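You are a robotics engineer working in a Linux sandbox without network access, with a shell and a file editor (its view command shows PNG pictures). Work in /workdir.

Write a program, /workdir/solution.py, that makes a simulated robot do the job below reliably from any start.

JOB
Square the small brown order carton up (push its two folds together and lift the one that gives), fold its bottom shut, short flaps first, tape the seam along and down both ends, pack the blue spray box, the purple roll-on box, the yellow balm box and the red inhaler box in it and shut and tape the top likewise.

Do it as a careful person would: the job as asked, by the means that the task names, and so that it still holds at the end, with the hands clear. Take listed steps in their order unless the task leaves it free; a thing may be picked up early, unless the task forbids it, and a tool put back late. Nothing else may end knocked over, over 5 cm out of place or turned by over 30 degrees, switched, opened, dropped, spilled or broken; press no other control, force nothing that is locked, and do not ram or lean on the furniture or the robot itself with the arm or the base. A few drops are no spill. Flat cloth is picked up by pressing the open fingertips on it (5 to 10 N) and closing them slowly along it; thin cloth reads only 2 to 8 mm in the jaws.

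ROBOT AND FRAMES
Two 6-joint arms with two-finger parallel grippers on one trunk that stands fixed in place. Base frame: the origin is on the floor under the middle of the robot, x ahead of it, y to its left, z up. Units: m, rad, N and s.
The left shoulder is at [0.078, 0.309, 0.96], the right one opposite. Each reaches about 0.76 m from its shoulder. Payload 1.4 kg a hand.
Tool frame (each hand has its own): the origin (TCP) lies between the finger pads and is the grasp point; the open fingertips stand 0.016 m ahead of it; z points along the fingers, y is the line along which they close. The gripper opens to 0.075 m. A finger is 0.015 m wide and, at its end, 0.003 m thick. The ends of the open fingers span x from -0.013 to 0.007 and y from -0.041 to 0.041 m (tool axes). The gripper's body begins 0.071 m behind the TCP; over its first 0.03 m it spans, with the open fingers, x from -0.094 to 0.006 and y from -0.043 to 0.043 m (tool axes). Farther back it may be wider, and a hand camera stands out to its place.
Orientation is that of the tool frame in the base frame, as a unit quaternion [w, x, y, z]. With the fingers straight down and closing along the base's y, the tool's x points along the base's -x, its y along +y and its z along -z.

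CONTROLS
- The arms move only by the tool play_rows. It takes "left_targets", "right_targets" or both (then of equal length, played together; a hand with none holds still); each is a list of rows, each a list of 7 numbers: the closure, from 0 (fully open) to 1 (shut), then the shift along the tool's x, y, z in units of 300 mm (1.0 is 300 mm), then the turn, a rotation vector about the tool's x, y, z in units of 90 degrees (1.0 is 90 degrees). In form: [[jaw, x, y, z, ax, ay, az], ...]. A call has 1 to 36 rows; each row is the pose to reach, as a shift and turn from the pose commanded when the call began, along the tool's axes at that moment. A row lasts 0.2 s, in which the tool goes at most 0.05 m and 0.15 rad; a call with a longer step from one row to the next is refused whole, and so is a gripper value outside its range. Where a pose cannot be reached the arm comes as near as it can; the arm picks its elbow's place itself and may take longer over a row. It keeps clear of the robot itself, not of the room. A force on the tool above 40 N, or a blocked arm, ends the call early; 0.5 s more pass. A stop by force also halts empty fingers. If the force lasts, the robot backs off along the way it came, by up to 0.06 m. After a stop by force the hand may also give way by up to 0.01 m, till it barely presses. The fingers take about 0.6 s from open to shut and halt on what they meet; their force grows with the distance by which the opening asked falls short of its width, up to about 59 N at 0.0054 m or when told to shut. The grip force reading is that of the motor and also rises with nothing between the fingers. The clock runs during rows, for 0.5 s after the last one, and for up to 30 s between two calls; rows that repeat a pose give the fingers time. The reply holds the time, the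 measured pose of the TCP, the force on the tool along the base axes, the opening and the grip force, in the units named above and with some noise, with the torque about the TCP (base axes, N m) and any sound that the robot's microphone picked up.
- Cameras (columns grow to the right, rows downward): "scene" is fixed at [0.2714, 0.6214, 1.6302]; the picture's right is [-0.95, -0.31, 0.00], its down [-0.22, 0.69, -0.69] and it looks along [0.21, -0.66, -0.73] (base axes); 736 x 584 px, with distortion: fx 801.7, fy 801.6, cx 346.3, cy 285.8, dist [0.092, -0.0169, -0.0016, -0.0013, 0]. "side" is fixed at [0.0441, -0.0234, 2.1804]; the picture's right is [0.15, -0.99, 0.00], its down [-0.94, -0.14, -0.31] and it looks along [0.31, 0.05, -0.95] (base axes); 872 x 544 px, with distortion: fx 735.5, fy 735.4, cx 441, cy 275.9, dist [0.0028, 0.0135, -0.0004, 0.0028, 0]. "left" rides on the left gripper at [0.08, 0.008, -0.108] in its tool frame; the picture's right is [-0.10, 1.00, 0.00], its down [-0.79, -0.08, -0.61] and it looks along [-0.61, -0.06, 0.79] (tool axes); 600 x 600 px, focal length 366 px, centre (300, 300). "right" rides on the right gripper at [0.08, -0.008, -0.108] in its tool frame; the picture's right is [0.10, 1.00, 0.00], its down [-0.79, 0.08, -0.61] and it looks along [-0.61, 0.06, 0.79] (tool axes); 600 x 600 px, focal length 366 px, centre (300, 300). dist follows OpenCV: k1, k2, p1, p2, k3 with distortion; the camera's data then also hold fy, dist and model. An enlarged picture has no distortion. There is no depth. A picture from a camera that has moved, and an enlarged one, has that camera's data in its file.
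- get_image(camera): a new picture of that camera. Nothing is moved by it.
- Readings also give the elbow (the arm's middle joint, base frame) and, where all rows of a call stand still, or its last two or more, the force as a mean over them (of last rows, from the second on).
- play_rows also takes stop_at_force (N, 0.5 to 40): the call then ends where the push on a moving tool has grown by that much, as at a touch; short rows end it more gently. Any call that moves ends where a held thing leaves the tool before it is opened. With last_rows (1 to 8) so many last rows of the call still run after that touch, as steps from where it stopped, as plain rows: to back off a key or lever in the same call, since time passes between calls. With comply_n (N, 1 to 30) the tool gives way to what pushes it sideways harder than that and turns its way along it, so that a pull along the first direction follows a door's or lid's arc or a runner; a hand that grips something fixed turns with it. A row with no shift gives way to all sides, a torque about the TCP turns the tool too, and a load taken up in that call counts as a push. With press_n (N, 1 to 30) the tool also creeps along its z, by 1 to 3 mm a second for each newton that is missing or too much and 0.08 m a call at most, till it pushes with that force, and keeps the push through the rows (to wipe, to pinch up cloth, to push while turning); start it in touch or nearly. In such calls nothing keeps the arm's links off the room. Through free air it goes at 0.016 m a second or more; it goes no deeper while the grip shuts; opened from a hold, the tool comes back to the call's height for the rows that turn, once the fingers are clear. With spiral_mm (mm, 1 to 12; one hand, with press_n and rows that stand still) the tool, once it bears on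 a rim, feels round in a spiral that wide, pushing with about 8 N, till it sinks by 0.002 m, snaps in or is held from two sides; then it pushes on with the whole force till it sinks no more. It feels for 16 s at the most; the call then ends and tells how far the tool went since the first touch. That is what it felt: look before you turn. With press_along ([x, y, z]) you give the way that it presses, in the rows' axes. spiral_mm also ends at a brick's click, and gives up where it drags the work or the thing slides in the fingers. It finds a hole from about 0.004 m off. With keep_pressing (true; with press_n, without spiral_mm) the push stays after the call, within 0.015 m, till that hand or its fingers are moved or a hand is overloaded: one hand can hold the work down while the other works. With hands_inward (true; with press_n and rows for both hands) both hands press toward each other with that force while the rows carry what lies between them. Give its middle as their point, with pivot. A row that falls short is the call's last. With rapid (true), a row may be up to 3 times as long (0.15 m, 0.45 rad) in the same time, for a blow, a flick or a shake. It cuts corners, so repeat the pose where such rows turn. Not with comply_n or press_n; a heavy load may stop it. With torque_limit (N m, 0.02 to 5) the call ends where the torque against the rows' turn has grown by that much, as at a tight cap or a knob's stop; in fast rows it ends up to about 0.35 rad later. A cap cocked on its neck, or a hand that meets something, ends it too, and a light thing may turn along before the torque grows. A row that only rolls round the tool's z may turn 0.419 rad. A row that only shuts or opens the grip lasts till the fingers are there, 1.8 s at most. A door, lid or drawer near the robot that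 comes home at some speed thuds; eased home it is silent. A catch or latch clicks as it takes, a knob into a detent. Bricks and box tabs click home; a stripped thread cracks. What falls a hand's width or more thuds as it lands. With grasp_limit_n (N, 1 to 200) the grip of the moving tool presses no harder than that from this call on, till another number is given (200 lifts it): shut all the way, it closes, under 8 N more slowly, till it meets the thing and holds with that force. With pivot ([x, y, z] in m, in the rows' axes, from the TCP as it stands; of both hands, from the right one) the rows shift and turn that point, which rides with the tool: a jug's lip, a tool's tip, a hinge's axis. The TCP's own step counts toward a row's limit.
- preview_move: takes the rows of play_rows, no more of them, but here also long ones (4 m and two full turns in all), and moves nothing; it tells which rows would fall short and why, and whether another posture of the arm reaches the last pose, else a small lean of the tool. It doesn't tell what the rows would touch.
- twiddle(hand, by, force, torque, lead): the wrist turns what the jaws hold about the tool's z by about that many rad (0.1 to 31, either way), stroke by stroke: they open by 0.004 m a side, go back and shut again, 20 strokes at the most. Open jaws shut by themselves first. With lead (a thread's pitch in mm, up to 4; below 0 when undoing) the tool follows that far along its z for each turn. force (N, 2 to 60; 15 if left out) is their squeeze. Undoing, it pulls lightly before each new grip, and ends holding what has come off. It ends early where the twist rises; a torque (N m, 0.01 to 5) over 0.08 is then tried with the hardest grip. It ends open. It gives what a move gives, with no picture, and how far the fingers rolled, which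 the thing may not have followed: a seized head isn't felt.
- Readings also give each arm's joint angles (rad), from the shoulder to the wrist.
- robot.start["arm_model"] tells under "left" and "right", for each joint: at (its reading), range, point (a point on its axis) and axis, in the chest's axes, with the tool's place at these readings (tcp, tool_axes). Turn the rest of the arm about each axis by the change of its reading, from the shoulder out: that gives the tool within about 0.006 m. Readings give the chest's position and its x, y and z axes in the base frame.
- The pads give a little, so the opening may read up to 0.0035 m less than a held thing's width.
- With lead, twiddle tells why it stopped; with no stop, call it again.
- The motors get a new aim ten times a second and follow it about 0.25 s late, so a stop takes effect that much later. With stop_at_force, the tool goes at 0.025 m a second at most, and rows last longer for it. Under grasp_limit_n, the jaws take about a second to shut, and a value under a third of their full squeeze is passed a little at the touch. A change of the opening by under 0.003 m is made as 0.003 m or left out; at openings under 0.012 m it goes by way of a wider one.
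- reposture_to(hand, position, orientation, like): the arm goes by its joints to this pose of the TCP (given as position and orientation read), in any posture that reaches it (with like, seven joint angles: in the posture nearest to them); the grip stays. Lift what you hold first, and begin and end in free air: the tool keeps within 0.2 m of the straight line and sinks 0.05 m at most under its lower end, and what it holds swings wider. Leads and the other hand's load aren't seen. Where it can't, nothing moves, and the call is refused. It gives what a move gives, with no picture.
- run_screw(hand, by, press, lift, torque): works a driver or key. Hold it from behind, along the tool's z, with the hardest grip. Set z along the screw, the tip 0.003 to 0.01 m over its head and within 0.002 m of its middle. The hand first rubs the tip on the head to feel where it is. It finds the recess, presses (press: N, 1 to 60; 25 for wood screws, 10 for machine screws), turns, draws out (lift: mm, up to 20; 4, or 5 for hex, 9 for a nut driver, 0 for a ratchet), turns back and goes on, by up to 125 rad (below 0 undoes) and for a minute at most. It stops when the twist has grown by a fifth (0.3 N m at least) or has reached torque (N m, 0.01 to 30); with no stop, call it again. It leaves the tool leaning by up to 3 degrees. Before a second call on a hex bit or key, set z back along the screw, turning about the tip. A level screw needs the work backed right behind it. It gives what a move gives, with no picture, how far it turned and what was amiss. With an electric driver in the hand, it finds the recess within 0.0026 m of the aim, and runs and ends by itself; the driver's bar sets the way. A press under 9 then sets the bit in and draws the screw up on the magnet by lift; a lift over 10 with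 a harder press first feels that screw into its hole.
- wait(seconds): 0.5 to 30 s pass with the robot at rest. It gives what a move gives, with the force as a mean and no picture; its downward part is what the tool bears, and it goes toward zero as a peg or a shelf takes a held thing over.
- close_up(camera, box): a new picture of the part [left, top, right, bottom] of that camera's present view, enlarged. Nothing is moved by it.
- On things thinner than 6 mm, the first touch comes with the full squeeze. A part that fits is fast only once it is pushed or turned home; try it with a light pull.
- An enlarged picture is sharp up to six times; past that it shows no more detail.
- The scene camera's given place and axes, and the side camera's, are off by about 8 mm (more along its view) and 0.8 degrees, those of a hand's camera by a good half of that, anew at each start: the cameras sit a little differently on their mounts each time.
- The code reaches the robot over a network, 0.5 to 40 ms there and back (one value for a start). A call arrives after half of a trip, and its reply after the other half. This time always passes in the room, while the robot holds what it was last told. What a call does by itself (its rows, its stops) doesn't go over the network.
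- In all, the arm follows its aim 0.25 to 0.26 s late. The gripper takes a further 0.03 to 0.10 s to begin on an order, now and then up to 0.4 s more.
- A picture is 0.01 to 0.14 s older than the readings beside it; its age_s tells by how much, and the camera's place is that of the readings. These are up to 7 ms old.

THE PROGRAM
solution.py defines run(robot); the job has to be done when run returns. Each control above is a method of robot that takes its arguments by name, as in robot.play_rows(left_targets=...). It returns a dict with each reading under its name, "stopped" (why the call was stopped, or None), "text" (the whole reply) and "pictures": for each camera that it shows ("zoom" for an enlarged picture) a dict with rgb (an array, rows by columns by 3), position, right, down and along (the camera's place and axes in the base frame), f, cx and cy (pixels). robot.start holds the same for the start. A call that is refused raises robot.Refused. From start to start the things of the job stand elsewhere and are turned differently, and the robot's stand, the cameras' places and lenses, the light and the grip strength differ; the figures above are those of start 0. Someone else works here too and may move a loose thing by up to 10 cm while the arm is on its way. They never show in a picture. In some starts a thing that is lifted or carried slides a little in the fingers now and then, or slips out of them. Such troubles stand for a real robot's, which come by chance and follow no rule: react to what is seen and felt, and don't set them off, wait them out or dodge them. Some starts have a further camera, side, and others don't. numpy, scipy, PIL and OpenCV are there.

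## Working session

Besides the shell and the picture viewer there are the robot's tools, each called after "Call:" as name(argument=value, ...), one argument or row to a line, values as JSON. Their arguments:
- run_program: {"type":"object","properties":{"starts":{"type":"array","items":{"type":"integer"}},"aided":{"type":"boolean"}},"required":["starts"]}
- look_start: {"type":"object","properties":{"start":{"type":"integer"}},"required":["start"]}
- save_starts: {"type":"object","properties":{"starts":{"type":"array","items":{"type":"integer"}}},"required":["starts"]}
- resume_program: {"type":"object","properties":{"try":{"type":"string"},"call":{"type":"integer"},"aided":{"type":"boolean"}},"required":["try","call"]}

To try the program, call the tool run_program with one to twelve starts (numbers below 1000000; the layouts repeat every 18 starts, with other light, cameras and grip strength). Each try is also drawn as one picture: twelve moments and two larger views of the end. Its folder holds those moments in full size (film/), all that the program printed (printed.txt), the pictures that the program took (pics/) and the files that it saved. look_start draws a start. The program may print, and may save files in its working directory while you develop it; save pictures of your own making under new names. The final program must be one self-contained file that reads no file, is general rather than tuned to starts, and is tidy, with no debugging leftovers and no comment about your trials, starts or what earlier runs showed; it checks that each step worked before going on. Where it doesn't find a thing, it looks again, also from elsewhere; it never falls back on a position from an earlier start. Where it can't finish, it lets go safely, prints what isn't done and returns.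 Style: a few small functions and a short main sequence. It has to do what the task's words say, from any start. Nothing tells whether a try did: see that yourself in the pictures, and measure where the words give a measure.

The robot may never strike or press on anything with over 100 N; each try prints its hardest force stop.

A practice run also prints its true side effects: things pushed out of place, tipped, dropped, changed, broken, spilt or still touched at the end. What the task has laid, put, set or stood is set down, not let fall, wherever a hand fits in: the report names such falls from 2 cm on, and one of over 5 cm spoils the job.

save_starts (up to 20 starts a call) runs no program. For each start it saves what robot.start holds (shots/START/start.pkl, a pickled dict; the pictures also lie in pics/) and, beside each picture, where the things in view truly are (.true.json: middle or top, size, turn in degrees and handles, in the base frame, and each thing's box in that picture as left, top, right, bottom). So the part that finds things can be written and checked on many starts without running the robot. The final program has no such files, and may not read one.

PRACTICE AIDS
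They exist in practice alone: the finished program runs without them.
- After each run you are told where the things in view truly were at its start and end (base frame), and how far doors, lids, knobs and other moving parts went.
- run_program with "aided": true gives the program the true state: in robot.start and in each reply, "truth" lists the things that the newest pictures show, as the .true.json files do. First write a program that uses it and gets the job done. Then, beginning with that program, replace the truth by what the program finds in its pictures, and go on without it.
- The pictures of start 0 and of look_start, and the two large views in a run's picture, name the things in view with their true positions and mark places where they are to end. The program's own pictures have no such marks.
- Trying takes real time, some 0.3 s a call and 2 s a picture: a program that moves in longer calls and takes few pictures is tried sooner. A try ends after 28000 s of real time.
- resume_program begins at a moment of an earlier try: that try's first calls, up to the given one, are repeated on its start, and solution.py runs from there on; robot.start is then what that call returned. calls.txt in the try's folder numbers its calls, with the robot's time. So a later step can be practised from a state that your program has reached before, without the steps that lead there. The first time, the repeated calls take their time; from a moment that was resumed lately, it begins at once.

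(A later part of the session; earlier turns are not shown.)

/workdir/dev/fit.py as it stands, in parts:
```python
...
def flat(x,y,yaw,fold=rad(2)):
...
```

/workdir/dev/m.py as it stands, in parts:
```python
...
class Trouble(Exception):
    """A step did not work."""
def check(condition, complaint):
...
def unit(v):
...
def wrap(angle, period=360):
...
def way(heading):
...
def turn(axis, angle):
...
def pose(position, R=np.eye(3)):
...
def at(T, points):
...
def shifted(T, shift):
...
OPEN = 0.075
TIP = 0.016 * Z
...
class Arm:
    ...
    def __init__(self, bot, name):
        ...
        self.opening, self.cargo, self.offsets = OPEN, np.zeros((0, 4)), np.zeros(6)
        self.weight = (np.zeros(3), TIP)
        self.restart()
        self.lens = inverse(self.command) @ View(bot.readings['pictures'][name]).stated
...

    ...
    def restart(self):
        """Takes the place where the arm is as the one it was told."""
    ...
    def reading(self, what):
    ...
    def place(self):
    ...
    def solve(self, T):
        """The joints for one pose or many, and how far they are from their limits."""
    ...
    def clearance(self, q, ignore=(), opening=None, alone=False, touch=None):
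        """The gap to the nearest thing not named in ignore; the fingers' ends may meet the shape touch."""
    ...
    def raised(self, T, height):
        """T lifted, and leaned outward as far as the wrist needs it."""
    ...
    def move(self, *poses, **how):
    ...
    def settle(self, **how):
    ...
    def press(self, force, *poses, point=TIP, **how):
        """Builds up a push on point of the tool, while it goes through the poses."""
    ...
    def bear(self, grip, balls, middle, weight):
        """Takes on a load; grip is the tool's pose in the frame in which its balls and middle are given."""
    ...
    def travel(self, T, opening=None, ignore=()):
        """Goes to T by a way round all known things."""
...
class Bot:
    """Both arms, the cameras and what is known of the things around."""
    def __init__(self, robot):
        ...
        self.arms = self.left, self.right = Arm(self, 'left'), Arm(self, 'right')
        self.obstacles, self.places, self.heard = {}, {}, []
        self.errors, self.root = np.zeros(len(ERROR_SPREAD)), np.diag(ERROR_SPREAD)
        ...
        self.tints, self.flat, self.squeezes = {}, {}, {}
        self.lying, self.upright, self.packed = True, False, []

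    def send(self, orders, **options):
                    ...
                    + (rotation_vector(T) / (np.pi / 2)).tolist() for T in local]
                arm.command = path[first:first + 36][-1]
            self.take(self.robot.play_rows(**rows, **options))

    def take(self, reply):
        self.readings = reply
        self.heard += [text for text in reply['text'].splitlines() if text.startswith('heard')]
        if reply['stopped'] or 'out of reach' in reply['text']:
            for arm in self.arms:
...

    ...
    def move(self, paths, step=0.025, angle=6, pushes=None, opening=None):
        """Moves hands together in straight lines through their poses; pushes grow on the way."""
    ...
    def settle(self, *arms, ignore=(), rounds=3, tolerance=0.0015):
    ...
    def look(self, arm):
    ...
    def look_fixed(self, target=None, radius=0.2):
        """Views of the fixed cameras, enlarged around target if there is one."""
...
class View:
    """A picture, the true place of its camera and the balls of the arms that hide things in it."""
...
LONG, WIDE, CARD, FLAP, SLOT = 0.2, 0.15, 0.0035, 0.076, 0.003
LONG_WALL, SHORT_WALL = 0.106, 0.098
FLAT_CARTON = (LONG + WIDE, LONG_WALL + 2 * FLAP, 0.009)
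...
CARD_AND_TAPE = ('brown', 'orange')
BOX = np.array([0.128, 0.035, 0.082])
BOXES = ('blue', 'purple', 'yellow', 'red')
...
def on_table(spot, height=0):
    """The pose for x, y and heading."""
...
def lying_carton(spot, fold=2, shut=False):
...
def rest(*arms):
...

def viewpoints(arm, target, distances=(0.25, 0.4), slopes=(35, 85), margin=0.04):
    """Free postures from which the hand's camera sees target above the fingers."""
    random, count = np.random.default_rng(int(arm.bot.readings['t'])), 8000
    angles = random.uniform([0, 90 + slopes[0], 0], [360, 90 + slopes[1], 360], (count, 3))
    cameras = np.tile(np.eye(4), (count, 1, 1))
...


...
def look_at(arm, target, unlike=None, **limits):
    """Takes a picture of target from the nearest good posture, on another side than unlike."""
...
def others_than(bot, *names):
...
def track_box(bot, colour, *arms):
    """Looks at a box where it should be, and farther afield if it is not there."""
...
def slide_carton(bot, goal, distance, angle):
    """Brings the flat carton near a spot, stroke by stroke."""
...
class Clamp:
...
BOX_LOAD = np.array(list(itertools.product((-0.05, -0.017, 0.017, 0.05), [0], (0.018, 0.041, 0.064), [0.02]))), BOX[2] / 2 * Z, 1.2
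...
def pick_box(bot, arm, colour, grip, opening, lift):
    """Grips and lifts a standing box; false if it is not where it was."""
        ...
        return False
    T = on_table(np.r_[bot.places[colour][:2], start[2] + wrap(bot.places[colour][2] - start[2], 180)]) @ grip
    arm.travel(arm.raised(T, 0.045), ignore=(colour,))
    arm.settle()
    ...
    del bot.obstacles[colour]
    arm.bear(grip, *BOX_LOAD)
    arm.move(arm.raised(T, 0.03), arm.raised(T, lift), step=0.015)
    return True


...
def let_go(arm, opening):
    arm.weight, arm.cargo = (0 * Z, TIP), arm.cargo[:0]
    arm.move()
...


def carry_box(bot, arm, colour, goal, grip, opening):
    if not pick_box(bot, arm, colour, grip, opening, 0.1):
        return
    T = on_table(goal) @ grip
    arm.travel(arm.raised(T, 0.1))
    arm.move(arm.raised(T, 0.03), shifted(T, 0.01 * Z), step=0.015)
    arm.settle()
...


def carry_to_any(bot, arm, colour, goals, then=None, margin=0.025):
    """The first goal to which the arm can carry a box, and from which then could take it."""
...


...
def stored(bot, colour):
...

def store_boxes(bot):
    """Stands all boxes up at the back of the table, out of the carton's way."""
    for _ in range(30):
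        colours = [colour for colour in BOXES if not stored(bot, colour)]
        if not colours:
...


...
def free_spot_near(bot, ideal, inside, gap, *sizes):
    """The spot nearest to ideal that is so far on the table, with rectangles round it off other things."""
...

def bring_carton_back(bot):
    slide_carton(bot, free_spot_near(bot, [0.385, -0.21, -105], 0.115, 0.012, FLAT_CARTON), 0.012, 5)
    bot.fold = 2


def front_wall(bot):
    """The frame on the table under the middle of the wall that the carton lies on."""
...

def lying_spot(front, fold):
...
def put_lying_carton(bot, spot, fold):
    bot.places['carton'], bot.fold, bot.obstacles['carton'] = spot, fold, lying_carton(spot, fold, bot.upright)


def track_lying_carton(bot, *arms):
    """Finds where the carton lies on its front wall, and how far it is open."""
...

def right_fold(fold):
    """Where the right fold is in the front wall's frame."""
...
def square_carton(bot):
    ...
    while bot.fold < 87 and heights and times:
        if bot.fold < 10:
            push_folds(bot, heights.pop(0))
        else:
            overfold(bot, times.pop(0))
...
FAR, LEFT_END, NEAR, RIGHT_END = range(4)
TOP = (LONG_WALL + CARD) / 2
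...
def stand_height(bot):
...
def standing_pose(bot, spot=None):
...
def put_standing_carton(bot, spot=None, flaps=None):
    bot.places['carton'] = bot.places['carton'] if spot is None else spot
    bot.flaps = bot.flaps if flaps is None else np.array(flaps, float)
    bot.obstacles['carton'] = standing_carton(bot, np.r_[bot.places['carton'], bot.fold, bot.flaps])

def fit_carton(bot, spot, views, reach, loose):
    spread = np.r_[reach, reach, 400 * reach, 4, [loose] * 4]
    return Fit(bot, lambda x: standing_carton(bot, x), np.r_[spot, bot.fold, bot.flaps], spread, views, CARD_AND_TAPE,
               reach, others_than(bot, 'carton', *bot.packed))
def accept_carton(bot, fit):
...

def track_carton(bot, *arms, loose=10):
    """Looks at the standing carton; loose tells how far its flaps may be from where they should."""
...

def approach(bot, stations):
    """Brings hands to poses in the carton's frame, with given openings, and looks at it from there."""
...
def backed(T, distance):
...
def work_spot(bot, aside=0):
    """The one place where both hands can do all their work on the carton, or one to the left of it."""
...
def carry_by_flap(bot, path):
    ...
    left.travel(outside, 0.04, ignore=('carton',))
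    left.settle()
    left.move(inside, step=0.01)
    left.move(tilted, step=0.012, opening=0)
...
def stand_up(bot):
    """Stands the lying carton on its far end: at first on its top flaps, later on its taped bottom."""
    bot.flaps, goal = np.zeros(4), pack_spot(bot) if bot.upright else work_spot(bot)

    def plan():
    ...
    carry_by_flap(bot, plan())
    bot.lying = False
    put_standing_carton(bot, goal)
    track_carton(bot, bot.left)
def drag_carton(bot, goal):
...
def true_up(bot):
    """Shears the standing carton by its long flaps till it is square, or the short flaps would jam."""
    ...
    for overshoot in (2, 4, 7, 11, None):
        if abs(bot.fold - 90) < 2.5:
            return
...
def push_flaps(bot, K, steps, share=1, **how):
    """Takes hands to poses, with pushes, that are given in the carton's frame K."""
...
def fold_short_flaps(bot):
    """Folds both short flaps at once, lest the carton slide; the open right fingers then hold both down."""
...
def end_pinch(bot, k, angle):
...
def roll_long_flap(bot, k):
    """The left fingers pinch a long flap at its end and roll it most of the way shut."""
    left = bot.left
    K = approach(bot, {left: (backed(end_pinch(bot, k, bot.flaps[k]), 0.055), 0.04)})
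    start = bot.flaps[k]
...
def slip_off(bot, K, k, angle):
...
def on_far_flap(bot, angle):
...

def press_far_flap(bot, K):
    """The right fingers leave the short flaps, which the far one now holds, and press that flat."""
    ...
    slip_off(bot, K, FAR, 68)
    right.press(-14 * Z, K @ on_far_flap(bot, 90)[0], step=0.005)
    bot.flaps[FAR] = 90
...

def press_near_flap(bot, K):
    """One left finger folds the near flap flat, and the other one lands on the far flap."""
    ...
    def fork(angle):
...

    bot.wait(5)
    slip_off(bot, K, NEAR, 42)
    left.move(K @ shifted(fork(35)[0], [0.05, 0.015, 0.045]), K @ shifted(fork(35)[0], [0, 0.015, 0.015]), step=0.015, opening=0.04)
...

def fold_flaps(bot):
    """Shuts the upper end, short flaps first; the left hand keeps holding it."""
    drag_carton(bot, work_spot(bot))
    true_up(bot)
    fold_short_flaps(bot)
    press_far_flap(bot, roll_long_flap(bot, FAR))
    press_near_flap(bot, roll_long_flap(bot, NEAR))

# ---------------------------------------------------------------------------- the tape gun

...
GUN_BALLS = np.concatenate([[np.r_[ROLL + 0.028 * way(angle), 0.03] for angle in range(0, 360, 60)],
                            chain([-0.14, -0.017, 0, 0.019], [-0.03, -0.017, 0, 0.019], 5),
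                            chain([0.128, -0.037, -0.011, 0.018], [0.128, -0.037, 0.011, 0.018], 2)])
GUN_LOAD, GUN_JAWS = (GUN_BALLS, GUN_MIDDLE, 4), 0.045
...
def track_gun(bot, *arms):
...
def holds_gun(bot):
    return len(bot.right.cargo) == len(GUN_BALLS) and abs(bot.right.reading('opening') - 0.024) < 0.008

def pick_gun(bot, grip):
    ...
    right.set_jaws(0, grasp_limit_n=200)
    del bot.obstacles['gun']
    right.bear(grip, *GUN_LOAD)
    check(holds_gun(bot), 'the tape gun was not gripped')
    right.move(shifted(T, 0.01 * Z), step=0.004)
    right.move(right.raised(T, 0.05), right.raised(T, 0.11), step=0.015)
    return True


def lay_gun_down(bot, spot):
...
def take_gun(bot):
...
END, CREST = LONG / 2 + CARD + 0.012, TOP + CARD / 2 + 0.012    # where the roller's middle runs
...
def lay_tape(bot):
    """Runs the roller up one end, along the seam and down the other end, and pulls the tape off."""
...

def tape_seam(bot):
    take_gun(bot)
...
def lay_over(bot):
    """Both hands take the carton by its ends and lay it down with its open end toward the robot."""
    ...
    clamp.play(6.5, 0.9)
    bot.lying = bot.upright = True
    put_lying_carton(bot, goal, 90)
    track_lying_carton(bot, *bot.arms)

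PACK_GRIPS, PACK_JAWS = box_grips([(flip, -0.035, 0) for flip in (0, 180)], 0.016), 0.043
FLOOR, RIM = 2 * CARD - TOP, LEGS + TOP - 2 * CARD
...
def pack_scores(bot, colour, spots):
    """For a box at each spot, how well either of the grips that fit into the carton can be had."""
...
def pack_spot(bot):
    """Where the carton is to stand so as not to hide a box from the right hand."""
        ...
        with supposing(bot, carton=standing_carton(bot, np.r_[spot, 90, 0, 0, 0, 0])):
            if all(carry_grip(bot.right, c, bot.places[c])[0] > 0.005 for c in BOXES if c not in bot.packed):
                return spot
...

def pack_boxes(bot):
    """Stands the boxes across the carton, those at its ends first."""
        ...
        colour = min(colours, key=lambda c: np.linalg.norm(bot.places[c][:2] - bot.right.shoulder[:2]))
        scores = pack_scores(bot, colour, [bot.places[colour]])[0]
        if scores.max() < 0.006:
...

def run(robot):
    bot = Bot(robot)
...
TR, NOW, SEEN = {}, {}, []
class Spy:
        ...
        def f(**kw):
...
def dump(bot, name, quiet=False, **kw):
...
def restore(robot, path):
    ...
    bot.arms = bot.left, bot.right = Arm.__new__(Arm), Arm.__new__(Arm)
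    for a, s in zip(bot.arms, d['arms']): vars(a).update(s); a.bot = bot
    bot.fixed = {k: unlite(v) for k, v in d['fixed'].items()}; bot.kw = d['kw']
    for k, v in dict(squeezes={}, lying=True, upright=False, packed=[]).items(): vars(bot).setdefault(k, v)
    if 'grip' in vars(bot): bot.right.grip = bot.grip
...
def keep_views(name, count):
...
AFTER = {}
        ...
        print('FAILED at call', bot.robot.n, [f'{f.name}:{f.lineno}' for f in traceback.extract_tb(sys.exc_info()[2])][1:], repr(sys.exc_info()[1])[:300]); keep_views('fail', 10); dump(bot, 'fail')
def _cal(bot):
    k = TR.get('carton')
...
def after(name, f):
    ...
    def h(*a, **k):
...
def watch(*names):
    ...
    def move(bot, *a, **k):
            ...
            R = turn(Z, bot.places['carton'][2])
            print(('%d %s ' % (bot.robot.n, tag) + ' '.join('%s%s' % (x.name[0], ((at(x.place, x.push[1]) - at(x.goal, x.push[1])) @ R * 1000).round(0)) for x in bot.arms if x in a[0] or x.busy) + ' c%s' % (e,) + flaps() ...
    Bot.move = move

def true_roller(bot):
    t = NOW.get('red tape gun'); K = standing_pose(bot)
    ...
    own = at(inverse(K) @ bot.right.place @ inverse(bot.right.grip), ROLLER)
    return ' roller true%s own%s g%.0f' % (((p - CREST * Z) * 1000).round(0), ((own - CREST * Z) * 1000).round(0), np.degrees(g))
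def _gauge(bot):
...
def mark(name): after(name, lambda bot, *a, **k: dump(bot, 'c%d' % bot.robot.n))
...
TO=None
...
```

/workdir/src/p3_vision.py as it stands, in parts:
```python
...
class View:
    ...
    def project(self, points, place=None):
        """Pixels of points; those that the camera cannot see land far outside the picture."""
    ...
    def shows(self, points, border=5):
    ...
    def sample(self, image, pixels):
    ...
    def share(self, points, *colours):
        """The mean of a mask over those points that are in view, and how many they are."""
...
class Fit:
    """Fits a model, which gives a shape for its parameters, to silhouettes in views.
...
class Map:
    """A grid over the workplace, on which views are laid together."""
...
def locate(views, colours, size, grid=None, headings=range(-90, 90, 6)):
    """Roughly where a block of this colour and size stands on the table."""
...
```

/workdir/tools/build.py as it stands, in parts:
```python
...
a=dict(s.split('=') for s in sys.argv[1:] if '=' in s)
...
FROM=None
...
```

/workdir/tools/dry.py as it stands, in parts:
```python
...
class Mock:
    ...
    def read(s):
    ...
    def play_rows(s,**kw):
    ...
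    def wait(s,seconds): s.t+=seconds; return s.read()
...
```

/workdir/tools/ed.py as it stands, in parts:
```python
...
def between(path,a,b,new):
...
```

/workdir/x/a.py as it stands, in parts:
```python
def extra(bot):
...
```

```bash
cd /workdir; cp -r src /tmp/src_before_recovery; sed -n 139,167p src/p3_vision.py; sed -n 240,247p src/p3_vision.py; cat > /tmp/e.py <<'E'
import sys; sys.path.insert(0,'tools'); from ed import *
# arm and bot
sub(p2,"        self.weight = (np.zeros(3), TIP)\n        self.restart()","        self.weight, self.held = (np.zeros(3), TIP), None\n        self.restart()")
sub(p2,"        self.lying, self.upright, self.packed = True, False, []","        self.fold, self.flaps, self.lying, self.upright = 2, np.zeros(4), True, False\n        self.seams, self.packed = 0, []")
sub(p2,"""                arm.command = path[first:first + 36][-1]
            self.take(self.robot.play_rows(**rows, **options))
""","""            reply = self.robot.play_rows(**rows, **options)
            for arm, path in paths.items():
                arm.command = path[first:first + 36][-1]
            self.take(reply)
""")
sub(p2,"        self.heard += [text for text in reply['text'].splitlines() if text.startswith('heard')]\n","")
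sub(p2,"self.obstacles, self.places, self.heard = {}, {}, []","self.obstacles, self.places = {}, {}")
sub(H," + ' h%d' % sum(h.count('rip') for h in bot.heard)","")
# views from a given side
sub(p4,"slopes=(35, 85), margin=0.04):","slopes=(35, 85), headings=(0, 360), margin=0.04):")
sub(p4,"random.uniform([0, 90 + slopes[0], 0], [360, 90 + slopes[1], 360], (count, 3))","random.uniform([headings[0], 90 + slopes[0], 0], [headings[1], 90 + slopes[1], 360], (count, 3))")
# boxes
sub(p5,"    arm.bear(grip, *BOX_LOAD)\n    arm.move(arm.raised(T, 0.03)","    arm.held = colour\n    arm.bear(grip, *BOX_LOAD)\n    arm.move(arm.raised(T, 0.03)")
sub(p5,"    arm.weight, arm.cargo = (0 * Z, TIP), arm.cargo[:0]","    arm.weight, arm.cargo, arm.held = (0 * Z, TIP), arm.cargo[:0], None")
between(p5,"def carry_box(","    arm.travel(arm.raised(T, 0.1))","""def set_box_down(bot, arm, goal, opening):
    colour, T = arm.held, on_table(goal) @ arm.grip
""")
sub(p5,"def carry_to_any(","""def carry_box(bot, arm, colour, goal, grip, opening):
    if pick_box(bot, arm, colour, grip, opening, 0.1):
        set_box_down(bot, arm, goal, opening)


def carry_to_any(""")
sub(p5,"    T = on_table(np.r_[bot.places[colour][:2], start[2] + wrap(bot.places[colour][2] - start[2], 180)]) @ grip\n","    bot.places[colour][2] = start[2] + wrap(bot.places[colour][2] - start[2], 180)\n    T = on_table(bot.places[colour]) @ grip\n")
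sub(p5,"colours = [colour for colour in BOXES if not stored(bot, colour)]","colours = [colour for colour in unpacked(bot) if not stored(bot, colour)]")
sub(p5,"def store_boxes(bot):","def unpacked(bot):\n    return [colour for colour in BOXES if colour not in bot.packed]\n\n\ndef store_boxes(bot):")
# lying carton
between(p6,"def bring_carton_back","def front_wall","""def bring_carton_back(bot):
    slide_carton(bot, free_spot_near(bot, [0.385, -0.21, -105], 0.115, 0.012, FLAT_CARTON), 0.012, 5)


""")
between(p6,"def track_lying_carton","def right_fold",'''def fit_lying_carton(bot, spot, fold, views, reach):
    return Fit(bot, lambda x: lying_carton(x[:3], x[3], bot.seams), np.r_[spot, fold], [0.02, 0.02, 8, 15], views,
               CARD_AND_TAPE, reach, others_than(bot, 'carton'))


def accept_lying_carton(bot, fit):
    if fit.quality > 0.55 and fit.support > 80 and (fit.doubt < [0.002, 0.002, 1, 2]).all():
        put_lying_carton(bot, fit.x[:3], fit.x[3])
        return True


def carton_views(bot, slopes):
    """Views of the carton from both hands, which keep well off it, and from the fixed cameras."""
    check(not any(arm.busy for arm in bot.arms), 'the carton is not where it should be')
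    middle, views = on_table(bot.places['carton'], 0.08)[:3, 3], []
    rest(*bot.arms)
    for arm in bot.arms:
        with contextlib.suppress(Trouble):
            views.append(look_at(arm, middle, distances=(0.33, 0.5), slopes=slopes, margin=0.09))
        rest(arm)
    return views + bot.look_fixed()


def lying_fits(bot, views):
    """Fits of the lying carton, begun where it was and wherever else the views suggest."""
    front, spot = front_wall(bot), bot.places['carton']
    for fold in (90,) if bot.seams else (2, 30, 55, 85):
        size = (LONG + WIDE * way(fold)[0], LONG_WALL + FLAP * (1 if bot.seams else 2), CARD + WIDE * way(fold)[1])
        found = locate(views, CARD_AND_TAPE, size, Map(spot[:2], (0.3, 0.3)), np.arange(-180, 0, 6))[1]
        starts = [lying_spot(front, fold)]
        for heading in found[2] + np.array((0, 90, 180, -90) if bot.seams else (0,)):
            starts.append(np.r_[found[:2], heading] + FLAP / 2 * bool(bot.seams) * way(heading + 90))
        yield from (fit_lying_carton(bot, start, fold, views, 0.04) for start in starts)


def track_lying_carton(bot, *arms):
    """Finds where the carton lies on its front wall, and how far it is open."""
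    views = [bot.look(arm) for arm in arms] + bot.look_fixed(at(front_wall(bot), 0.05 * Z), 0.28)
    if not accept_lying_carton(bot, fit_lying_carton(bot, bot.places['carton'], bot.fold, views, 0.03)):
        fits = lying_fits(bot, views + carton_views(bot, (35, 80)))
        check(accept_lying_carton(bot, max(fits, key=lambda fit: fit.support)), 'the lying carton is not clearly seen')


''')
sub(p6,"    bot.places['carton'], bot.fold, bot.obstacles['carton'] = spot, fold, lying_carton(spot, fold, bot.upright)",
"    bot.places['carton'], bot.fold, bot.obstacles['carton'] = spot, fold, lying_carton(spot, fold, bot.seams)\n    bot.lying, bot.upright, bot.flaps = True, bot.seams > 0, np.zeros(4)")
sub(p6,"        if bot.fold < 10:\n            push_folds","        if bot.fold < 10:\n            bring_carton_back(bot)\n            push_folds")
# standing carton
sub(p7,"    bot.places['carton'] = bot.places['carton'] if spot is None else spot\n","    bot.places['carton'], bot.lying = bot.places['carton'] if spot is None else spot, False\n")
sub(p7,"def fit_carton(bot, spot, views, reach, loose):","def fit_carton(bot, spot, flaps, views, reach, loose):")
sub(p7,"np.r_[spot, bot.fold, bot.flaps], spread","np.r_[spot, bot.fold, flaps], spread")
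between(p7,"def track_carton","def approach",'''def standing_fits(bot, views):
    """Fits of the standing carton, begun with the ways in which folded flaps spring back."""
    spot, size = bot.places['carton'], (LONG, WIDE, stand_height(bot) + TOP + 0.03)
    found = locate(views, CARD_AND_TAPE, size, Map(spot[:2], (0.25, 0.25)), np.arange(38, 218, 6))[1]
    for start in [found] + [spot] * (not bot.lying):
        for flaps in ((0, 0, 0, 0), (0, 45, 0, 45), (45, 87, 0, 87), (55, 87, 55, 87), (90, 90, 90, 90)):
            yield fit_carton(bot, start, flaps, views, 0.03, 15)


def find_carton(bot):
    """Looks for the carton afresh: it may have been moved, have sprung open or lie on its side."""
    for slopes in ((35, 60), (50, 85), (25, 50)):
        views = carton_views(bot, slopes)
        fits = [(fit, accept_lying_carton) for fit in lying_fits(bot, views)] if not bot.packed else []
        fits += [(fit, accept_carton) for fit in standing_fits(bot, views)] if bot.fold > 70 else []
        fit, accept = max(fits, key=lambda found: found[0].support * found[0].quality)
        if accept(bot, fit):
            return
    raise Trouble('the carton is not clearly seen')


def track_carton(bot, *arms, loose=10):
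    """Looks at the standing carton; loose tells how far its flaps may be from where they should."""
    views = [bot.look(arm) for arm in arms] + bot.look_fixed(at(standing_pose(bot), 0.03 * Z), 0.25)
    check(accept_carton(bot, fit_carton(bot, bot.places['carton'], bot.flaps, views, 0.015, loose)), 'the carton is not as it should be')


''')
sub(p7,"    bot.flaps, goal = np.zeros(4), pack_spot(bot) if bot.upright else work_spot(bot)\n","    if not bot.lying:\n        return\n    goal = pack_spot(bot) if bot.upright else work_spot(bot)\n")
sub(p7,"    bot.lying = False\n    put_standing_carton(bot, goal)","    put_standing_carton(bot, goal)")
sub(p7,"        if abs(bot.fold - 90) < 2.5:","        if bot.seams or abs(bot.fold - 90) < 2.5:")
sub(p7,"    K = approach(bot, {left: (backed(end_pinch(bot, k, bot.flaps[k]), 0.055), 0.04)})","    opening = np.interp(bot.flaps[k], (30, 60), (0.04, 0.024))\n    K = approach(bot, {left: (backed(end_pinch(bot, k, bot.flaps[k]), 0.055), opening)})")
between(p7,"def press_far_flap","    right.press(-14 * Z",'''def press_far_flap(bot):
    """The right fingers leave the short flaps, once the far one holds them, and press that flat."""
    right, rolled = bot.right, bot.flaps[FAR] < 65
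    K = roll_long_flap(bot, FAR) if rolled else standing_pose(bot)
    touch = on_far_flap(bot, bot.flaps[FAR])
    if right.busy:
        right.press(0 * Z, shifted(right.goal, 0.055 * Z), step=0.012)
        right.move(K @ shifted(touch[0], 0.03 * Z), step=0.012, opening=0)
    else:
        right.travel(K @ shifted(touch[0], 0.03 * Z), 0)
    right.settle()
    push_flaps(bot, K, {right: touch}, step=0.005)
    if rolled:
        slip_off(bot, K, FAR, 68)
''')
sub(p7,"def press_near_flap(bot, K):","def press_near_flap(bot):")
between(p7,"    bot.wait(5)\n    slip_off","    left.settle()\n    for angle, share",'''    ready = shifted(fork(35)[0], [0, 0.015, 0.015])
    if bot.flaps[NEAR] < 33:
        K = roll_long_flap(bot, NEAR)
        bot.wait(5)
        slip_off(bot, K, NEAR, 42)
        left.move(K @ shifted(ready, [0.05, 0, 0.03]), K @ ready, step=0.015, opening=0.04)
    else:
        K = approach(bot, {left: (ready, 0.04)})
''')
s=open(p7).read(); s=s[:s.index("def fold_flaps")]+'''def fold_flaps(bot):
    """Shuts the upper end, short flaps first; the left hand keeps holding it."""
    if bot.flaps[[LEFT_END, RIGHT_END]].min() < 75:
        drag_carton(bot, work_spot(bot))
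        true_up(bot)
        fold_short_flaps(bot)
    press_far_flap(bot)
    press_near_flap(bot)
'''; open(p7,'w').write(s)
# tape
sub(p8,"    return len(bot.right.cargo) == len(GUN_BALLS) and abs(","    return abs(")
sub(p8,"    del bot.obstacles['gun']\n    right.bear(grip, *GUN_LOAD)\n    check(holds_gun(bot), 'the tape gun was not gripped')\n","    check(holds_gun(bot), 'the tape gun was not gripped')\n    del bot.obstacles['gun']\n    right.held = 'gun'\n    right.bear(grip, *GUN_LOAD)\n")
s=open(p8).read(); s=s[:s.index("def tape_seam")]+'''def tape_contrast(view, T):
    """How much stronger the colour is at a frame on the carton than beside it, if the view shows that."""
    points = at(T, np.array(list(itertools.product((-0.004, 0, 0.004), (-0.05, -0.04, -0.01, 0, 0.01, 0.04, 0.05), [0]))))
    if not view.shows(points).all() or unit(view.place[:3, 3] - T[:3, 3]) @ T[:3, 2] < 0.25:
        return -1
    rgb = view.sample(view.rgb, view.project(points)).reshape(3, 7, 3)
    saturation = 1 - rgb.min(-1) / (rgb.max(-1) + 1)
    return np.median(saturation[:, 2:5]) - np.median(saturation[:, [0, 1, 5, 6]])


def check_tape(bot):
    """Makes sure that tape lies all along the seam and down both ends."""
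    patches = [pose([x, 0, TOP + CARD / 2]) for x in np.linspace(-0.088, 0.088, 7)]
    patches += [pose([side * (LONG / 2 + CARD), 0, TOP - drop], turn(Y, 90 * side)) for side in (-1, 1) for drop in (0.015, 0.035)]
    best, last = np.full(len(patches), -1.0), dict.fromkeys(bot.arms)
    for _ in range(3):
        for arm in bot.arms:
            heading = bot.places['carton'][2] + 90 - 90 * arm.side
            last[arm] = look_at(arm, at(standing_pose(bot), [-0.07 * arm.side, 0, TOP]), last[arm], distances=(0.22, 0.45),
                                slopes=(22, 55), headings=(heading - 50, heading + 50))
        views = list(last.values()) + bot.look_fixed(at(standing_pose(bot), TOP * Z), 0.25)
        check(accept_carton(bot, fit_carton(bot, bot.places['carton'], [90] * 4, views, 0.015, 2)), 'the flaps are not shut')
        best = np.max([best] + [[tape_contrast(view, standing_pose(bot) @ T) for T in patches] for view in views], 0)
        if best.min() > 0.08:
            return
    raise Trouble('the tape does not lie all along the seam and down both ends')


def shut_and_tape(bot):
    stand_up(bot)
    fold_flaps(bot)
    take_gun(bot)
    lay_tape(bot)
    lay_gun_down(bot, bot.places['gun'])
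    check_tape(bot)
    bot.seams += 1
'''; open(p8,'w').write(s)
# turning over and packing
sub(pp,"    bot.lying = bot.upright = True\n","")
sub(pp,"PACK_GRIPS, PACK_JAWS =","def turn_over(bot):\n    if not bot.upright:\n        lay_over(bot)\n    stand_up(bot)\n\n\nPACK_GRIPS, PACK_JAWS =")
sub(pp,"for c in BOXES if c not in bot.packed):","for c in unpacked(bot)):")
between(pp,"def pack_boxes","        scores = pack_scores(bot, colour, [bot",'''def seen_inside(bot, colours):
    """Those of the boxes that show in the carton from above."""
    K, found, view = standing_pose(bot), set(), None
    tops = at(K, np.array(list(itertools.product(np.arange(-0.09, 0.091, 0.004), np.arange(-0.05, 0.051, 0.01), [FLOOR + BOX[2]]))))
    for _ in range(3):
        if len(found) < len(colours):
            view = look_at(bot.right, at(K, TOP * Z), view, distances=(0.2, 0.4), slopes=(65, 89), margin=0.025)
            found |= {colour for colour in colours if view.share(tops, colour)[0] > 0.06}
    return [colour for colour in colours if colour in found]


def pack_boxes(bot):
    """Stands the boxes across the carton, those at its ends first."""
    for _ in range(16):
        colours = unpacked(bot)
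        if not colours:
            bot.packed = seen_inside(bot, bot.packed)
            return check(not unpacked(bot), 'not all boxes are in the carton')
        if any(bot.flat[colour] for colour in colours):
            store_boxes(bot)
        drag_carton(bot, pack_spot(bot))
        colour = min(colours, key=lambda c: np.linalg.norm(bot.places[c][:2] - bot.right.shoulder[:2]))
''')
open(p9,'w').write('''

# ---------------------------------------------------------------------------- trouble

def withdraw(arm):
    """Takes a hand back, or up if it holds something, till it is clear of everything."""
    path = [arm.goal]
    for _ in range(8):
        path.append(arm.raised(path[-1], 0.025) if arm.held else arm.raised(backed(path[-1], 0.025), 0.005))
    q, room = arm.solve(path)
    gaps = np.where(np.minimum.accumulate(room) > -0.03, np.minimum(arm.clearance(q), 0.015), -1)
    if gaps[2] > -1 and arm.clearance(q[0]) < 0.03:
        arm.move(*path[1:gaps[2:].argmax() + 3], step=0.012)


def free_hands(bot):
    """Lets go of the carton, sets down what is carried and brings both hands to rest."""
    for arm in bot.right, bot.left:
        arm.press(0 * Z)
        if not arm.held or arm.reading('opening') < 0.015:
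            let_go(arm, min(arm.reading('opening') + 0.015, OPEN))
        withdraw(arm)
    for arm in sorted(bot.arms, key=lambda arm: bool(arm.held)):
        if arm.held == 'gun':
            lay_gun_down(bot, bot.places['gun'])
        elif arm.held:
            set_box_down(bot, arm, bot.places[arm.held], 0.048)
        rest(arm)


def take_stock(bot):
    """Looks at all things anew."""
    find_carton(bot)
    track_gun(bot)
    if bot.upright and not bot.lying:
        bot.packed += seen_inside(bot, [colour for colour in unpacked(bot) if colour not in bot.obstacles])
    for colour in unpacked(bot):
        track_box(bot, colour)


def attempt(bot, step, tries=5):
    """Whether a step could be done; after any trouble it is begun again from what is seen then."""
    for count in range(tries):
        try:
            if count:
                free_hands(bot)
            if count and 'unknown' not in bot.obstacles:
                take_stock(bot)
            step(bot)
            return True
        except Exception as trouble:
            print('Trouble:', trouble)
    return False


# ---------------------------------------------------------------------------- the job

STEPS = [('get its bearings', calibrate), ('find the things', survey), ('slide the carton aside', shift_carton_aside),
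         ('stand the boxes aside', store_boxes), ('square the carton', square_carton), ('stand it up', stand_up),
         ('shut and tape its bottom', shut_and_tape), ('turn it over', turn_over), ('pack the boxes', pack_boxes),
         ('shut and tape its top', shut_and_tape), ('put the tape gun back', return_gun)]


def run(robot):
    bot = Bot(robot)
    undone = [name for name, _ in itertools.dropwhile(lambda step: attempt(bot, step[1]), STEPS)]
    attempt(bot, free_hands, 2)
    if undone and 'home' in bot.places:
        attempt(bot, return_gun, 2)
    print('The robot did not: ' + '; '.join(undone) if undone else 'The carton is packed and taped shut.')
''')
between(H,"def run(robot):","def _cal(bot)",'''def where(): return ' '.join(f'{f.name}:{f.lineno}' for f in traceback.extract_tb(sys.exc_info()[2]) if f.name not in ('h', 'g', 'check', 'noted', 'move'))
def noting(step):
    def noted(bot):
        try: step(bot)
        except Exception: print('!! call', bot.robot.n, where()); keep_views('c%d' % bot.robot.n, 6); dump(bot, 'c%d' % bot.robot.n, quiet=True); raise
    return noted
free_hands, take_stock = noting(free_hands), noting(take_stock)
TRIES = 3
def run(robot):
    global BOT
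    first = 0
    if FROM: bot = restore(robot, '/workdir/runs/%s/st_%s.pkl' % FROM); first = int(FROM[1]) if FROM[1].isdigit() else len(STEPS)
    else: bot = Bot(Spy(robot))
    BOT = bot
    try:
        for k, (name, step) in list(enumerate(STEPS))[first:TO]:
            t, c = time.time(), time.process_time(); check(attempt(bot, noting(step), TRIES), 'gave up')
            if step.__name__ in AFTER: AFTER[step.__name__](bot)
            dump(bot, str(k + 1), quiet=True); print('== %d %s: call %d t=%.0f real %.0f cpu %.0f' % (k + 1, name, bot.robot.n, bot.readings['t'], time.time() - t, time.process_time() - c))
        if 'extra' in globals(): extra(bot)
        elif k == len(STEPS) - 1: free_hands(bot)
    except Exception:
        print('FAILED at call', bot.robot.n, where(), repr(sys.exc_info()[1])[:300]); keep_views('fail', 10); dump(bot, 'fail')
''')
sub(H,"dict(squeezes={}, lying=True, upright=False, packed=[])","dict(squeezes={}, lying=True, upright=False, packed=[], seams=int(d['bot'].get('upright', 0)))")
sub(H,"vars(a).update(s); a.bot = bot","vars(a).update({'held': None, **s}); a.bot = bot")
sub(H,"roller true%s own%s g%.0f' % (((p - CREST","roller true%s own%s g%.0f' % (((p - CREST") 
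s=open(H).read().replace("def true_roller(bot):","def true_roller(bot):")+'''
_tc, CONTRASTS = tape_contrast, []
def tape_contrast(view, T):
    CONTRASTS.append(_tc(view, T)); return CONTRASTS[-1]
_ct = check_tape
def check_tape(bot):
    CONTRASTS.clear(); dump(bot, 'c%d' % bot.robot.n, quiet=True)
    try: _ct(bot)
    finally:
        if CONTRASTS: print('  %d tape' % bot.robot.n, len(CONTRASTS) // 11, (np.reshape(CONTRASTS, (-1, 11)).max(0) * 100).astype(int))
        for v in SEEN[-2 - len(bot.fixed):][:2]: cv2.imwrite('my_tape%d_%s.jpg' % (bot.seams, v.camera), v.rgb[..., ::-1].clip(0, 255).astype(np.uint8))
def _fc(bot): print('  %d found carton' % bot.robot.n, bot.places['carton'], 'lying' * bot.lying, 'fold %.0f' % bot.fold, bot.flaps.round(0), flaps())
after('find_carton', _fc)
mark('lay_tape'); mark('fold_flaps'); mark('lower_box')
'''; open(H,'w').write(s)
E
python3 /tmp/e.py && python3 tools/build.py && cat tools/dry.py | cut -c1-220 | sed -n 1,200p | grep -n "Fake\|STEPS\|def \|m\.[a-z_]* =" | head -50
```

```text
class Fit:
    """Fits a model, which gives a shape for its parameters, to silhouettes in views.

    The parameters stay within about spread of guess. The calibration may change too, within its
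    doubt and toward pull, and each view by its own noise. Afterwards quality is the share of the
    silhouette that lies on an edge, and support the number of such points.
    """

    def __init__(self, bot, model, guess, spread, views, colours, reach=0.02, others=None, pull=0):
        self.bot, self.model, self.views, self.guess = bot, model, views, np.array(guess, float)
        self.spread, self.shared = np.array(spread), slice(len(guess), len(guess) + len(bot.errors))
        prior = np.zeros(self.shared.stop + 6 * len(views))
        x, prior[self.shared], self.links = prior.copy(), pull, []
        for k, view in enumerate(views):
            view.place = bot.eye(view, bot.errors)
            own = view.noise @ np.eye(6, 6 * len(views), 6 * k)
            self.links.append(block_diag(np.diag(self.spread), np.c_[view.rates @ bot.root, own]))
        for width in [reach * 0.6 ** k for k in range(12) if reach * 0.6 ** k > 0.003] + [0.002, 0.002]:
            self.match(x, width, colours, others)
            for _ in range(3):
                normal, slope = self.equations(x)
                x = x - np.linalg.solve(normal + np.eye(len(x)), slope + x - prior)
        self.x, self.places = self.unpack(x)
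        self.shift, self.covariance = x[self.shared], np.linalg.inv(normal + np.eye(len(x)))
        apart = np.delete(np.delete(normal + np.eye(len(x)), self.shared, 0), self.shared, 1)
        self.doubt = np.sqrt(np.diag(np.linalg.inv(apart)))[:len(guess)] * self.spread
        self.support = sum(self.hits)
        self.quality = self.support / max(sum(self.totals), 1)

def locate(views, colours, size, grid=None, headings=range(-90, 90, 6)):
    """Roughly where a block of this colour and size stands on the table."""
    grid = grid or Map()
    heights = size[2] * (np.array([0.2, 0.5, 0.9]) if size[2] > 0.02 else np.ones(1))
    values = grid.colour(views, colours, heights) - grid.colour(views, ('green',), heights)
    return grid.search(values, size, headings)


6:    def __init__(s,n):
11:    def read(s):
17:    def play_rows(s,**kw):
24:    def get_image(s,camera): return {'pictures':{camera:s.start['pictures'][camera]},'text':'','stopped':None}
25:    def close_up(s,camera,box): return {'pictures':{'zoom':s.start['pictures'].get(camera,s.start['pictures']['scene'])},'text':'','stopped':None}
26:    def wait(s,seconds): s.t+=seconds; return s.read()
27:class FakeFit:
28:    def teach(s): pass
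29:    def __init__(s,bot,model,guess,spread,views,colours,reach=0.02,others=None,**kw):
31:def from_truth(n):
33:    def survey(bot):
42:    m.STEPS[:2]=[('-',lambda b:None),('-',survey)]; m.AFTER.clear()
48:    mock=Mock(int(sys.argv[1])); d='/tmp/mock/'+sys.argv[1]; os.makedirs(d,exist_ok=True); os.chdir(d); m.Fit=FakeFit
50:    def s2(self,*a,**k): mock.bot=self; return send(self,*a,**k)
53:    def o2(self,q):
```

```bash
cd /workdir; sed -n 42,75p tools/dry.py | cut -c1-260; cat tools/dryall.sh
```

```text
    m.STEPS[:2]=[('-',lambda b:None),('-',survey)]; m.AFTER.clear()
if __name__=='__main__':
    if not m.FROM: from_truth(int(sys.argv[1]))
    if os.environ.get('AT'):
        m.FROM=('../../tmp/mock/'+sys.argv[1],os.environ['AT'])
    m.find_gun=lambda *a: None
    mock=Mock(int(sys.argv[1])); d='/tmp/mock/'+sys.argv[1]; os.makedirs(d,exist_ok=True); os.chdir(d); m.Fit=FakeFit
    send=Bot.send
    def s2(self,*a,**k): mock.bot=self; return send(self,*a,**k)
    Bot.send=s2
    order=Arm.order; SKIP=('send','move','f','travel','move_by','press','run','settle','set_jaws','attempt','<listcomp>','<dictcomp>','h','g','push_flaps','o2','rest','squeeze')
    def o2(self,q):
        B=self.balls(q); other=self.bot.left if self.side>0 else self.bot.right; n=len(B)-len(self.cargo); big=B[:n][B[:n,3]>0.009]; ob=self.bot.obstacles; h=self.name[0].upper()
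        vs=[('arms',gap_to_balls(B,other.balls(other.aim))),('trunk'+h,gap_to_shape(B,TRUNK)),('room'+h,self.solve(self.tool(q))[1]/4)]
        vs+=[(k+h,gap_to_shape(np.r_[big,B[n:]] if k!='table' else big,ob[k])) for k in ob if k not in('carton','unknown')]
        for key,v in vs:
            if v<0.006:
                st=[f for f in traceback.extract_stack() if f.filename.endswith('m.py') and f.name not in SKIP][-1]; key=(key,st.name+'^'*self.bot.upright)
                if v<mock.worst.get(key,(9,))[0]: mock.worst[key]=(float(v),st.lineno)
        return order(self,q)
    Arm.order=o2
    if os.environ.get('LAX'): m.check=lambda c,w: c or print('CHECK',w)
    out=io.StringIO()
    with contextlib.redirect_stdout(out): m.run(mock)
    o=out.getvalue(); print(o if os.environ.get('V') else o[o.index('FAILED'):] if 'FAILED' in o else '\n'.join(l for l in o.split('\n') if l.startswith('CHECK')))
    print('t=%.0f calls=%d'%(mock.t,mock.calls),' '.join('%s/%s:%d=%.0f'%(*k,v[1],v[0]*1000) for k,v in sorted(mock.worst.items(),key=lambda kv:kv[1])))
#!/bin/bash
# dry-run layouts (default all), short report
cd /workdir; L=${@:-0 1 2 3 4 5 6 7 8 9 10 11 12 13 14 15 16 17}
for n in $L; do echo $n; done | xargs -P 2 -I{} sh -c 'OMP_NUM_THREADS=1 OPENBLAS_NUM_THREADS=1 timeout 550 python3 tools/dry.py {} > /tmp/dry{}.txt 2>&1'
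for n in $L; do echo "$n: $(cat /tmp/dry$n.txt | grep -v '^== state' | tr -d "'\n" | cut -c1-${W:-260})"; done
```

```bash
cd /workdir; python3 - <<'E'
s=open('tools/dry.py').read()
s=s.replace("    m.find_gun=lambda *a: None\n","    m.find_gun=lambda *a: None; m._tc=lambda *a: 1; View.share=lambda *a: (1,1); m.TRIES=1\n")
s=s.replace("o[o.index('FAILED'):]","o[o.index('!!' if '!!' in o else 'FAILED'):]")
open('tools/dry.py','w').write(s)
E
W=500 tools/dryall.sh 9 8 3 13
```

```text
9: t=1530 calls=623 redR/pick_box:1475=3 yellowR/pick_box^:1467=6
8: t=1591 calls=659 gunR/pick_gun:2123=-1 gunR/pick_gun^:2123=-1 redR/feel_table:1670=3 redR/push_folds:1691=3 trunkR/pick_gun:2130=6 trunkR/lay_gun_down^:2140=6 trunkR/let_go^:1495=6
3: t=1573 calls=656 trunkR/set_box_down^:1502=2 trunkR/let_go^:1495=2 gunR/pick_gun^:2123=6 gunR/pick_gun:2123=6
13: t=1521 calls=619 purpleR/pick_box:1475=1 roomR/set_box_down:1501=3 roomR/hover:1256=4 yellowR/pick_box^:1467=6
```

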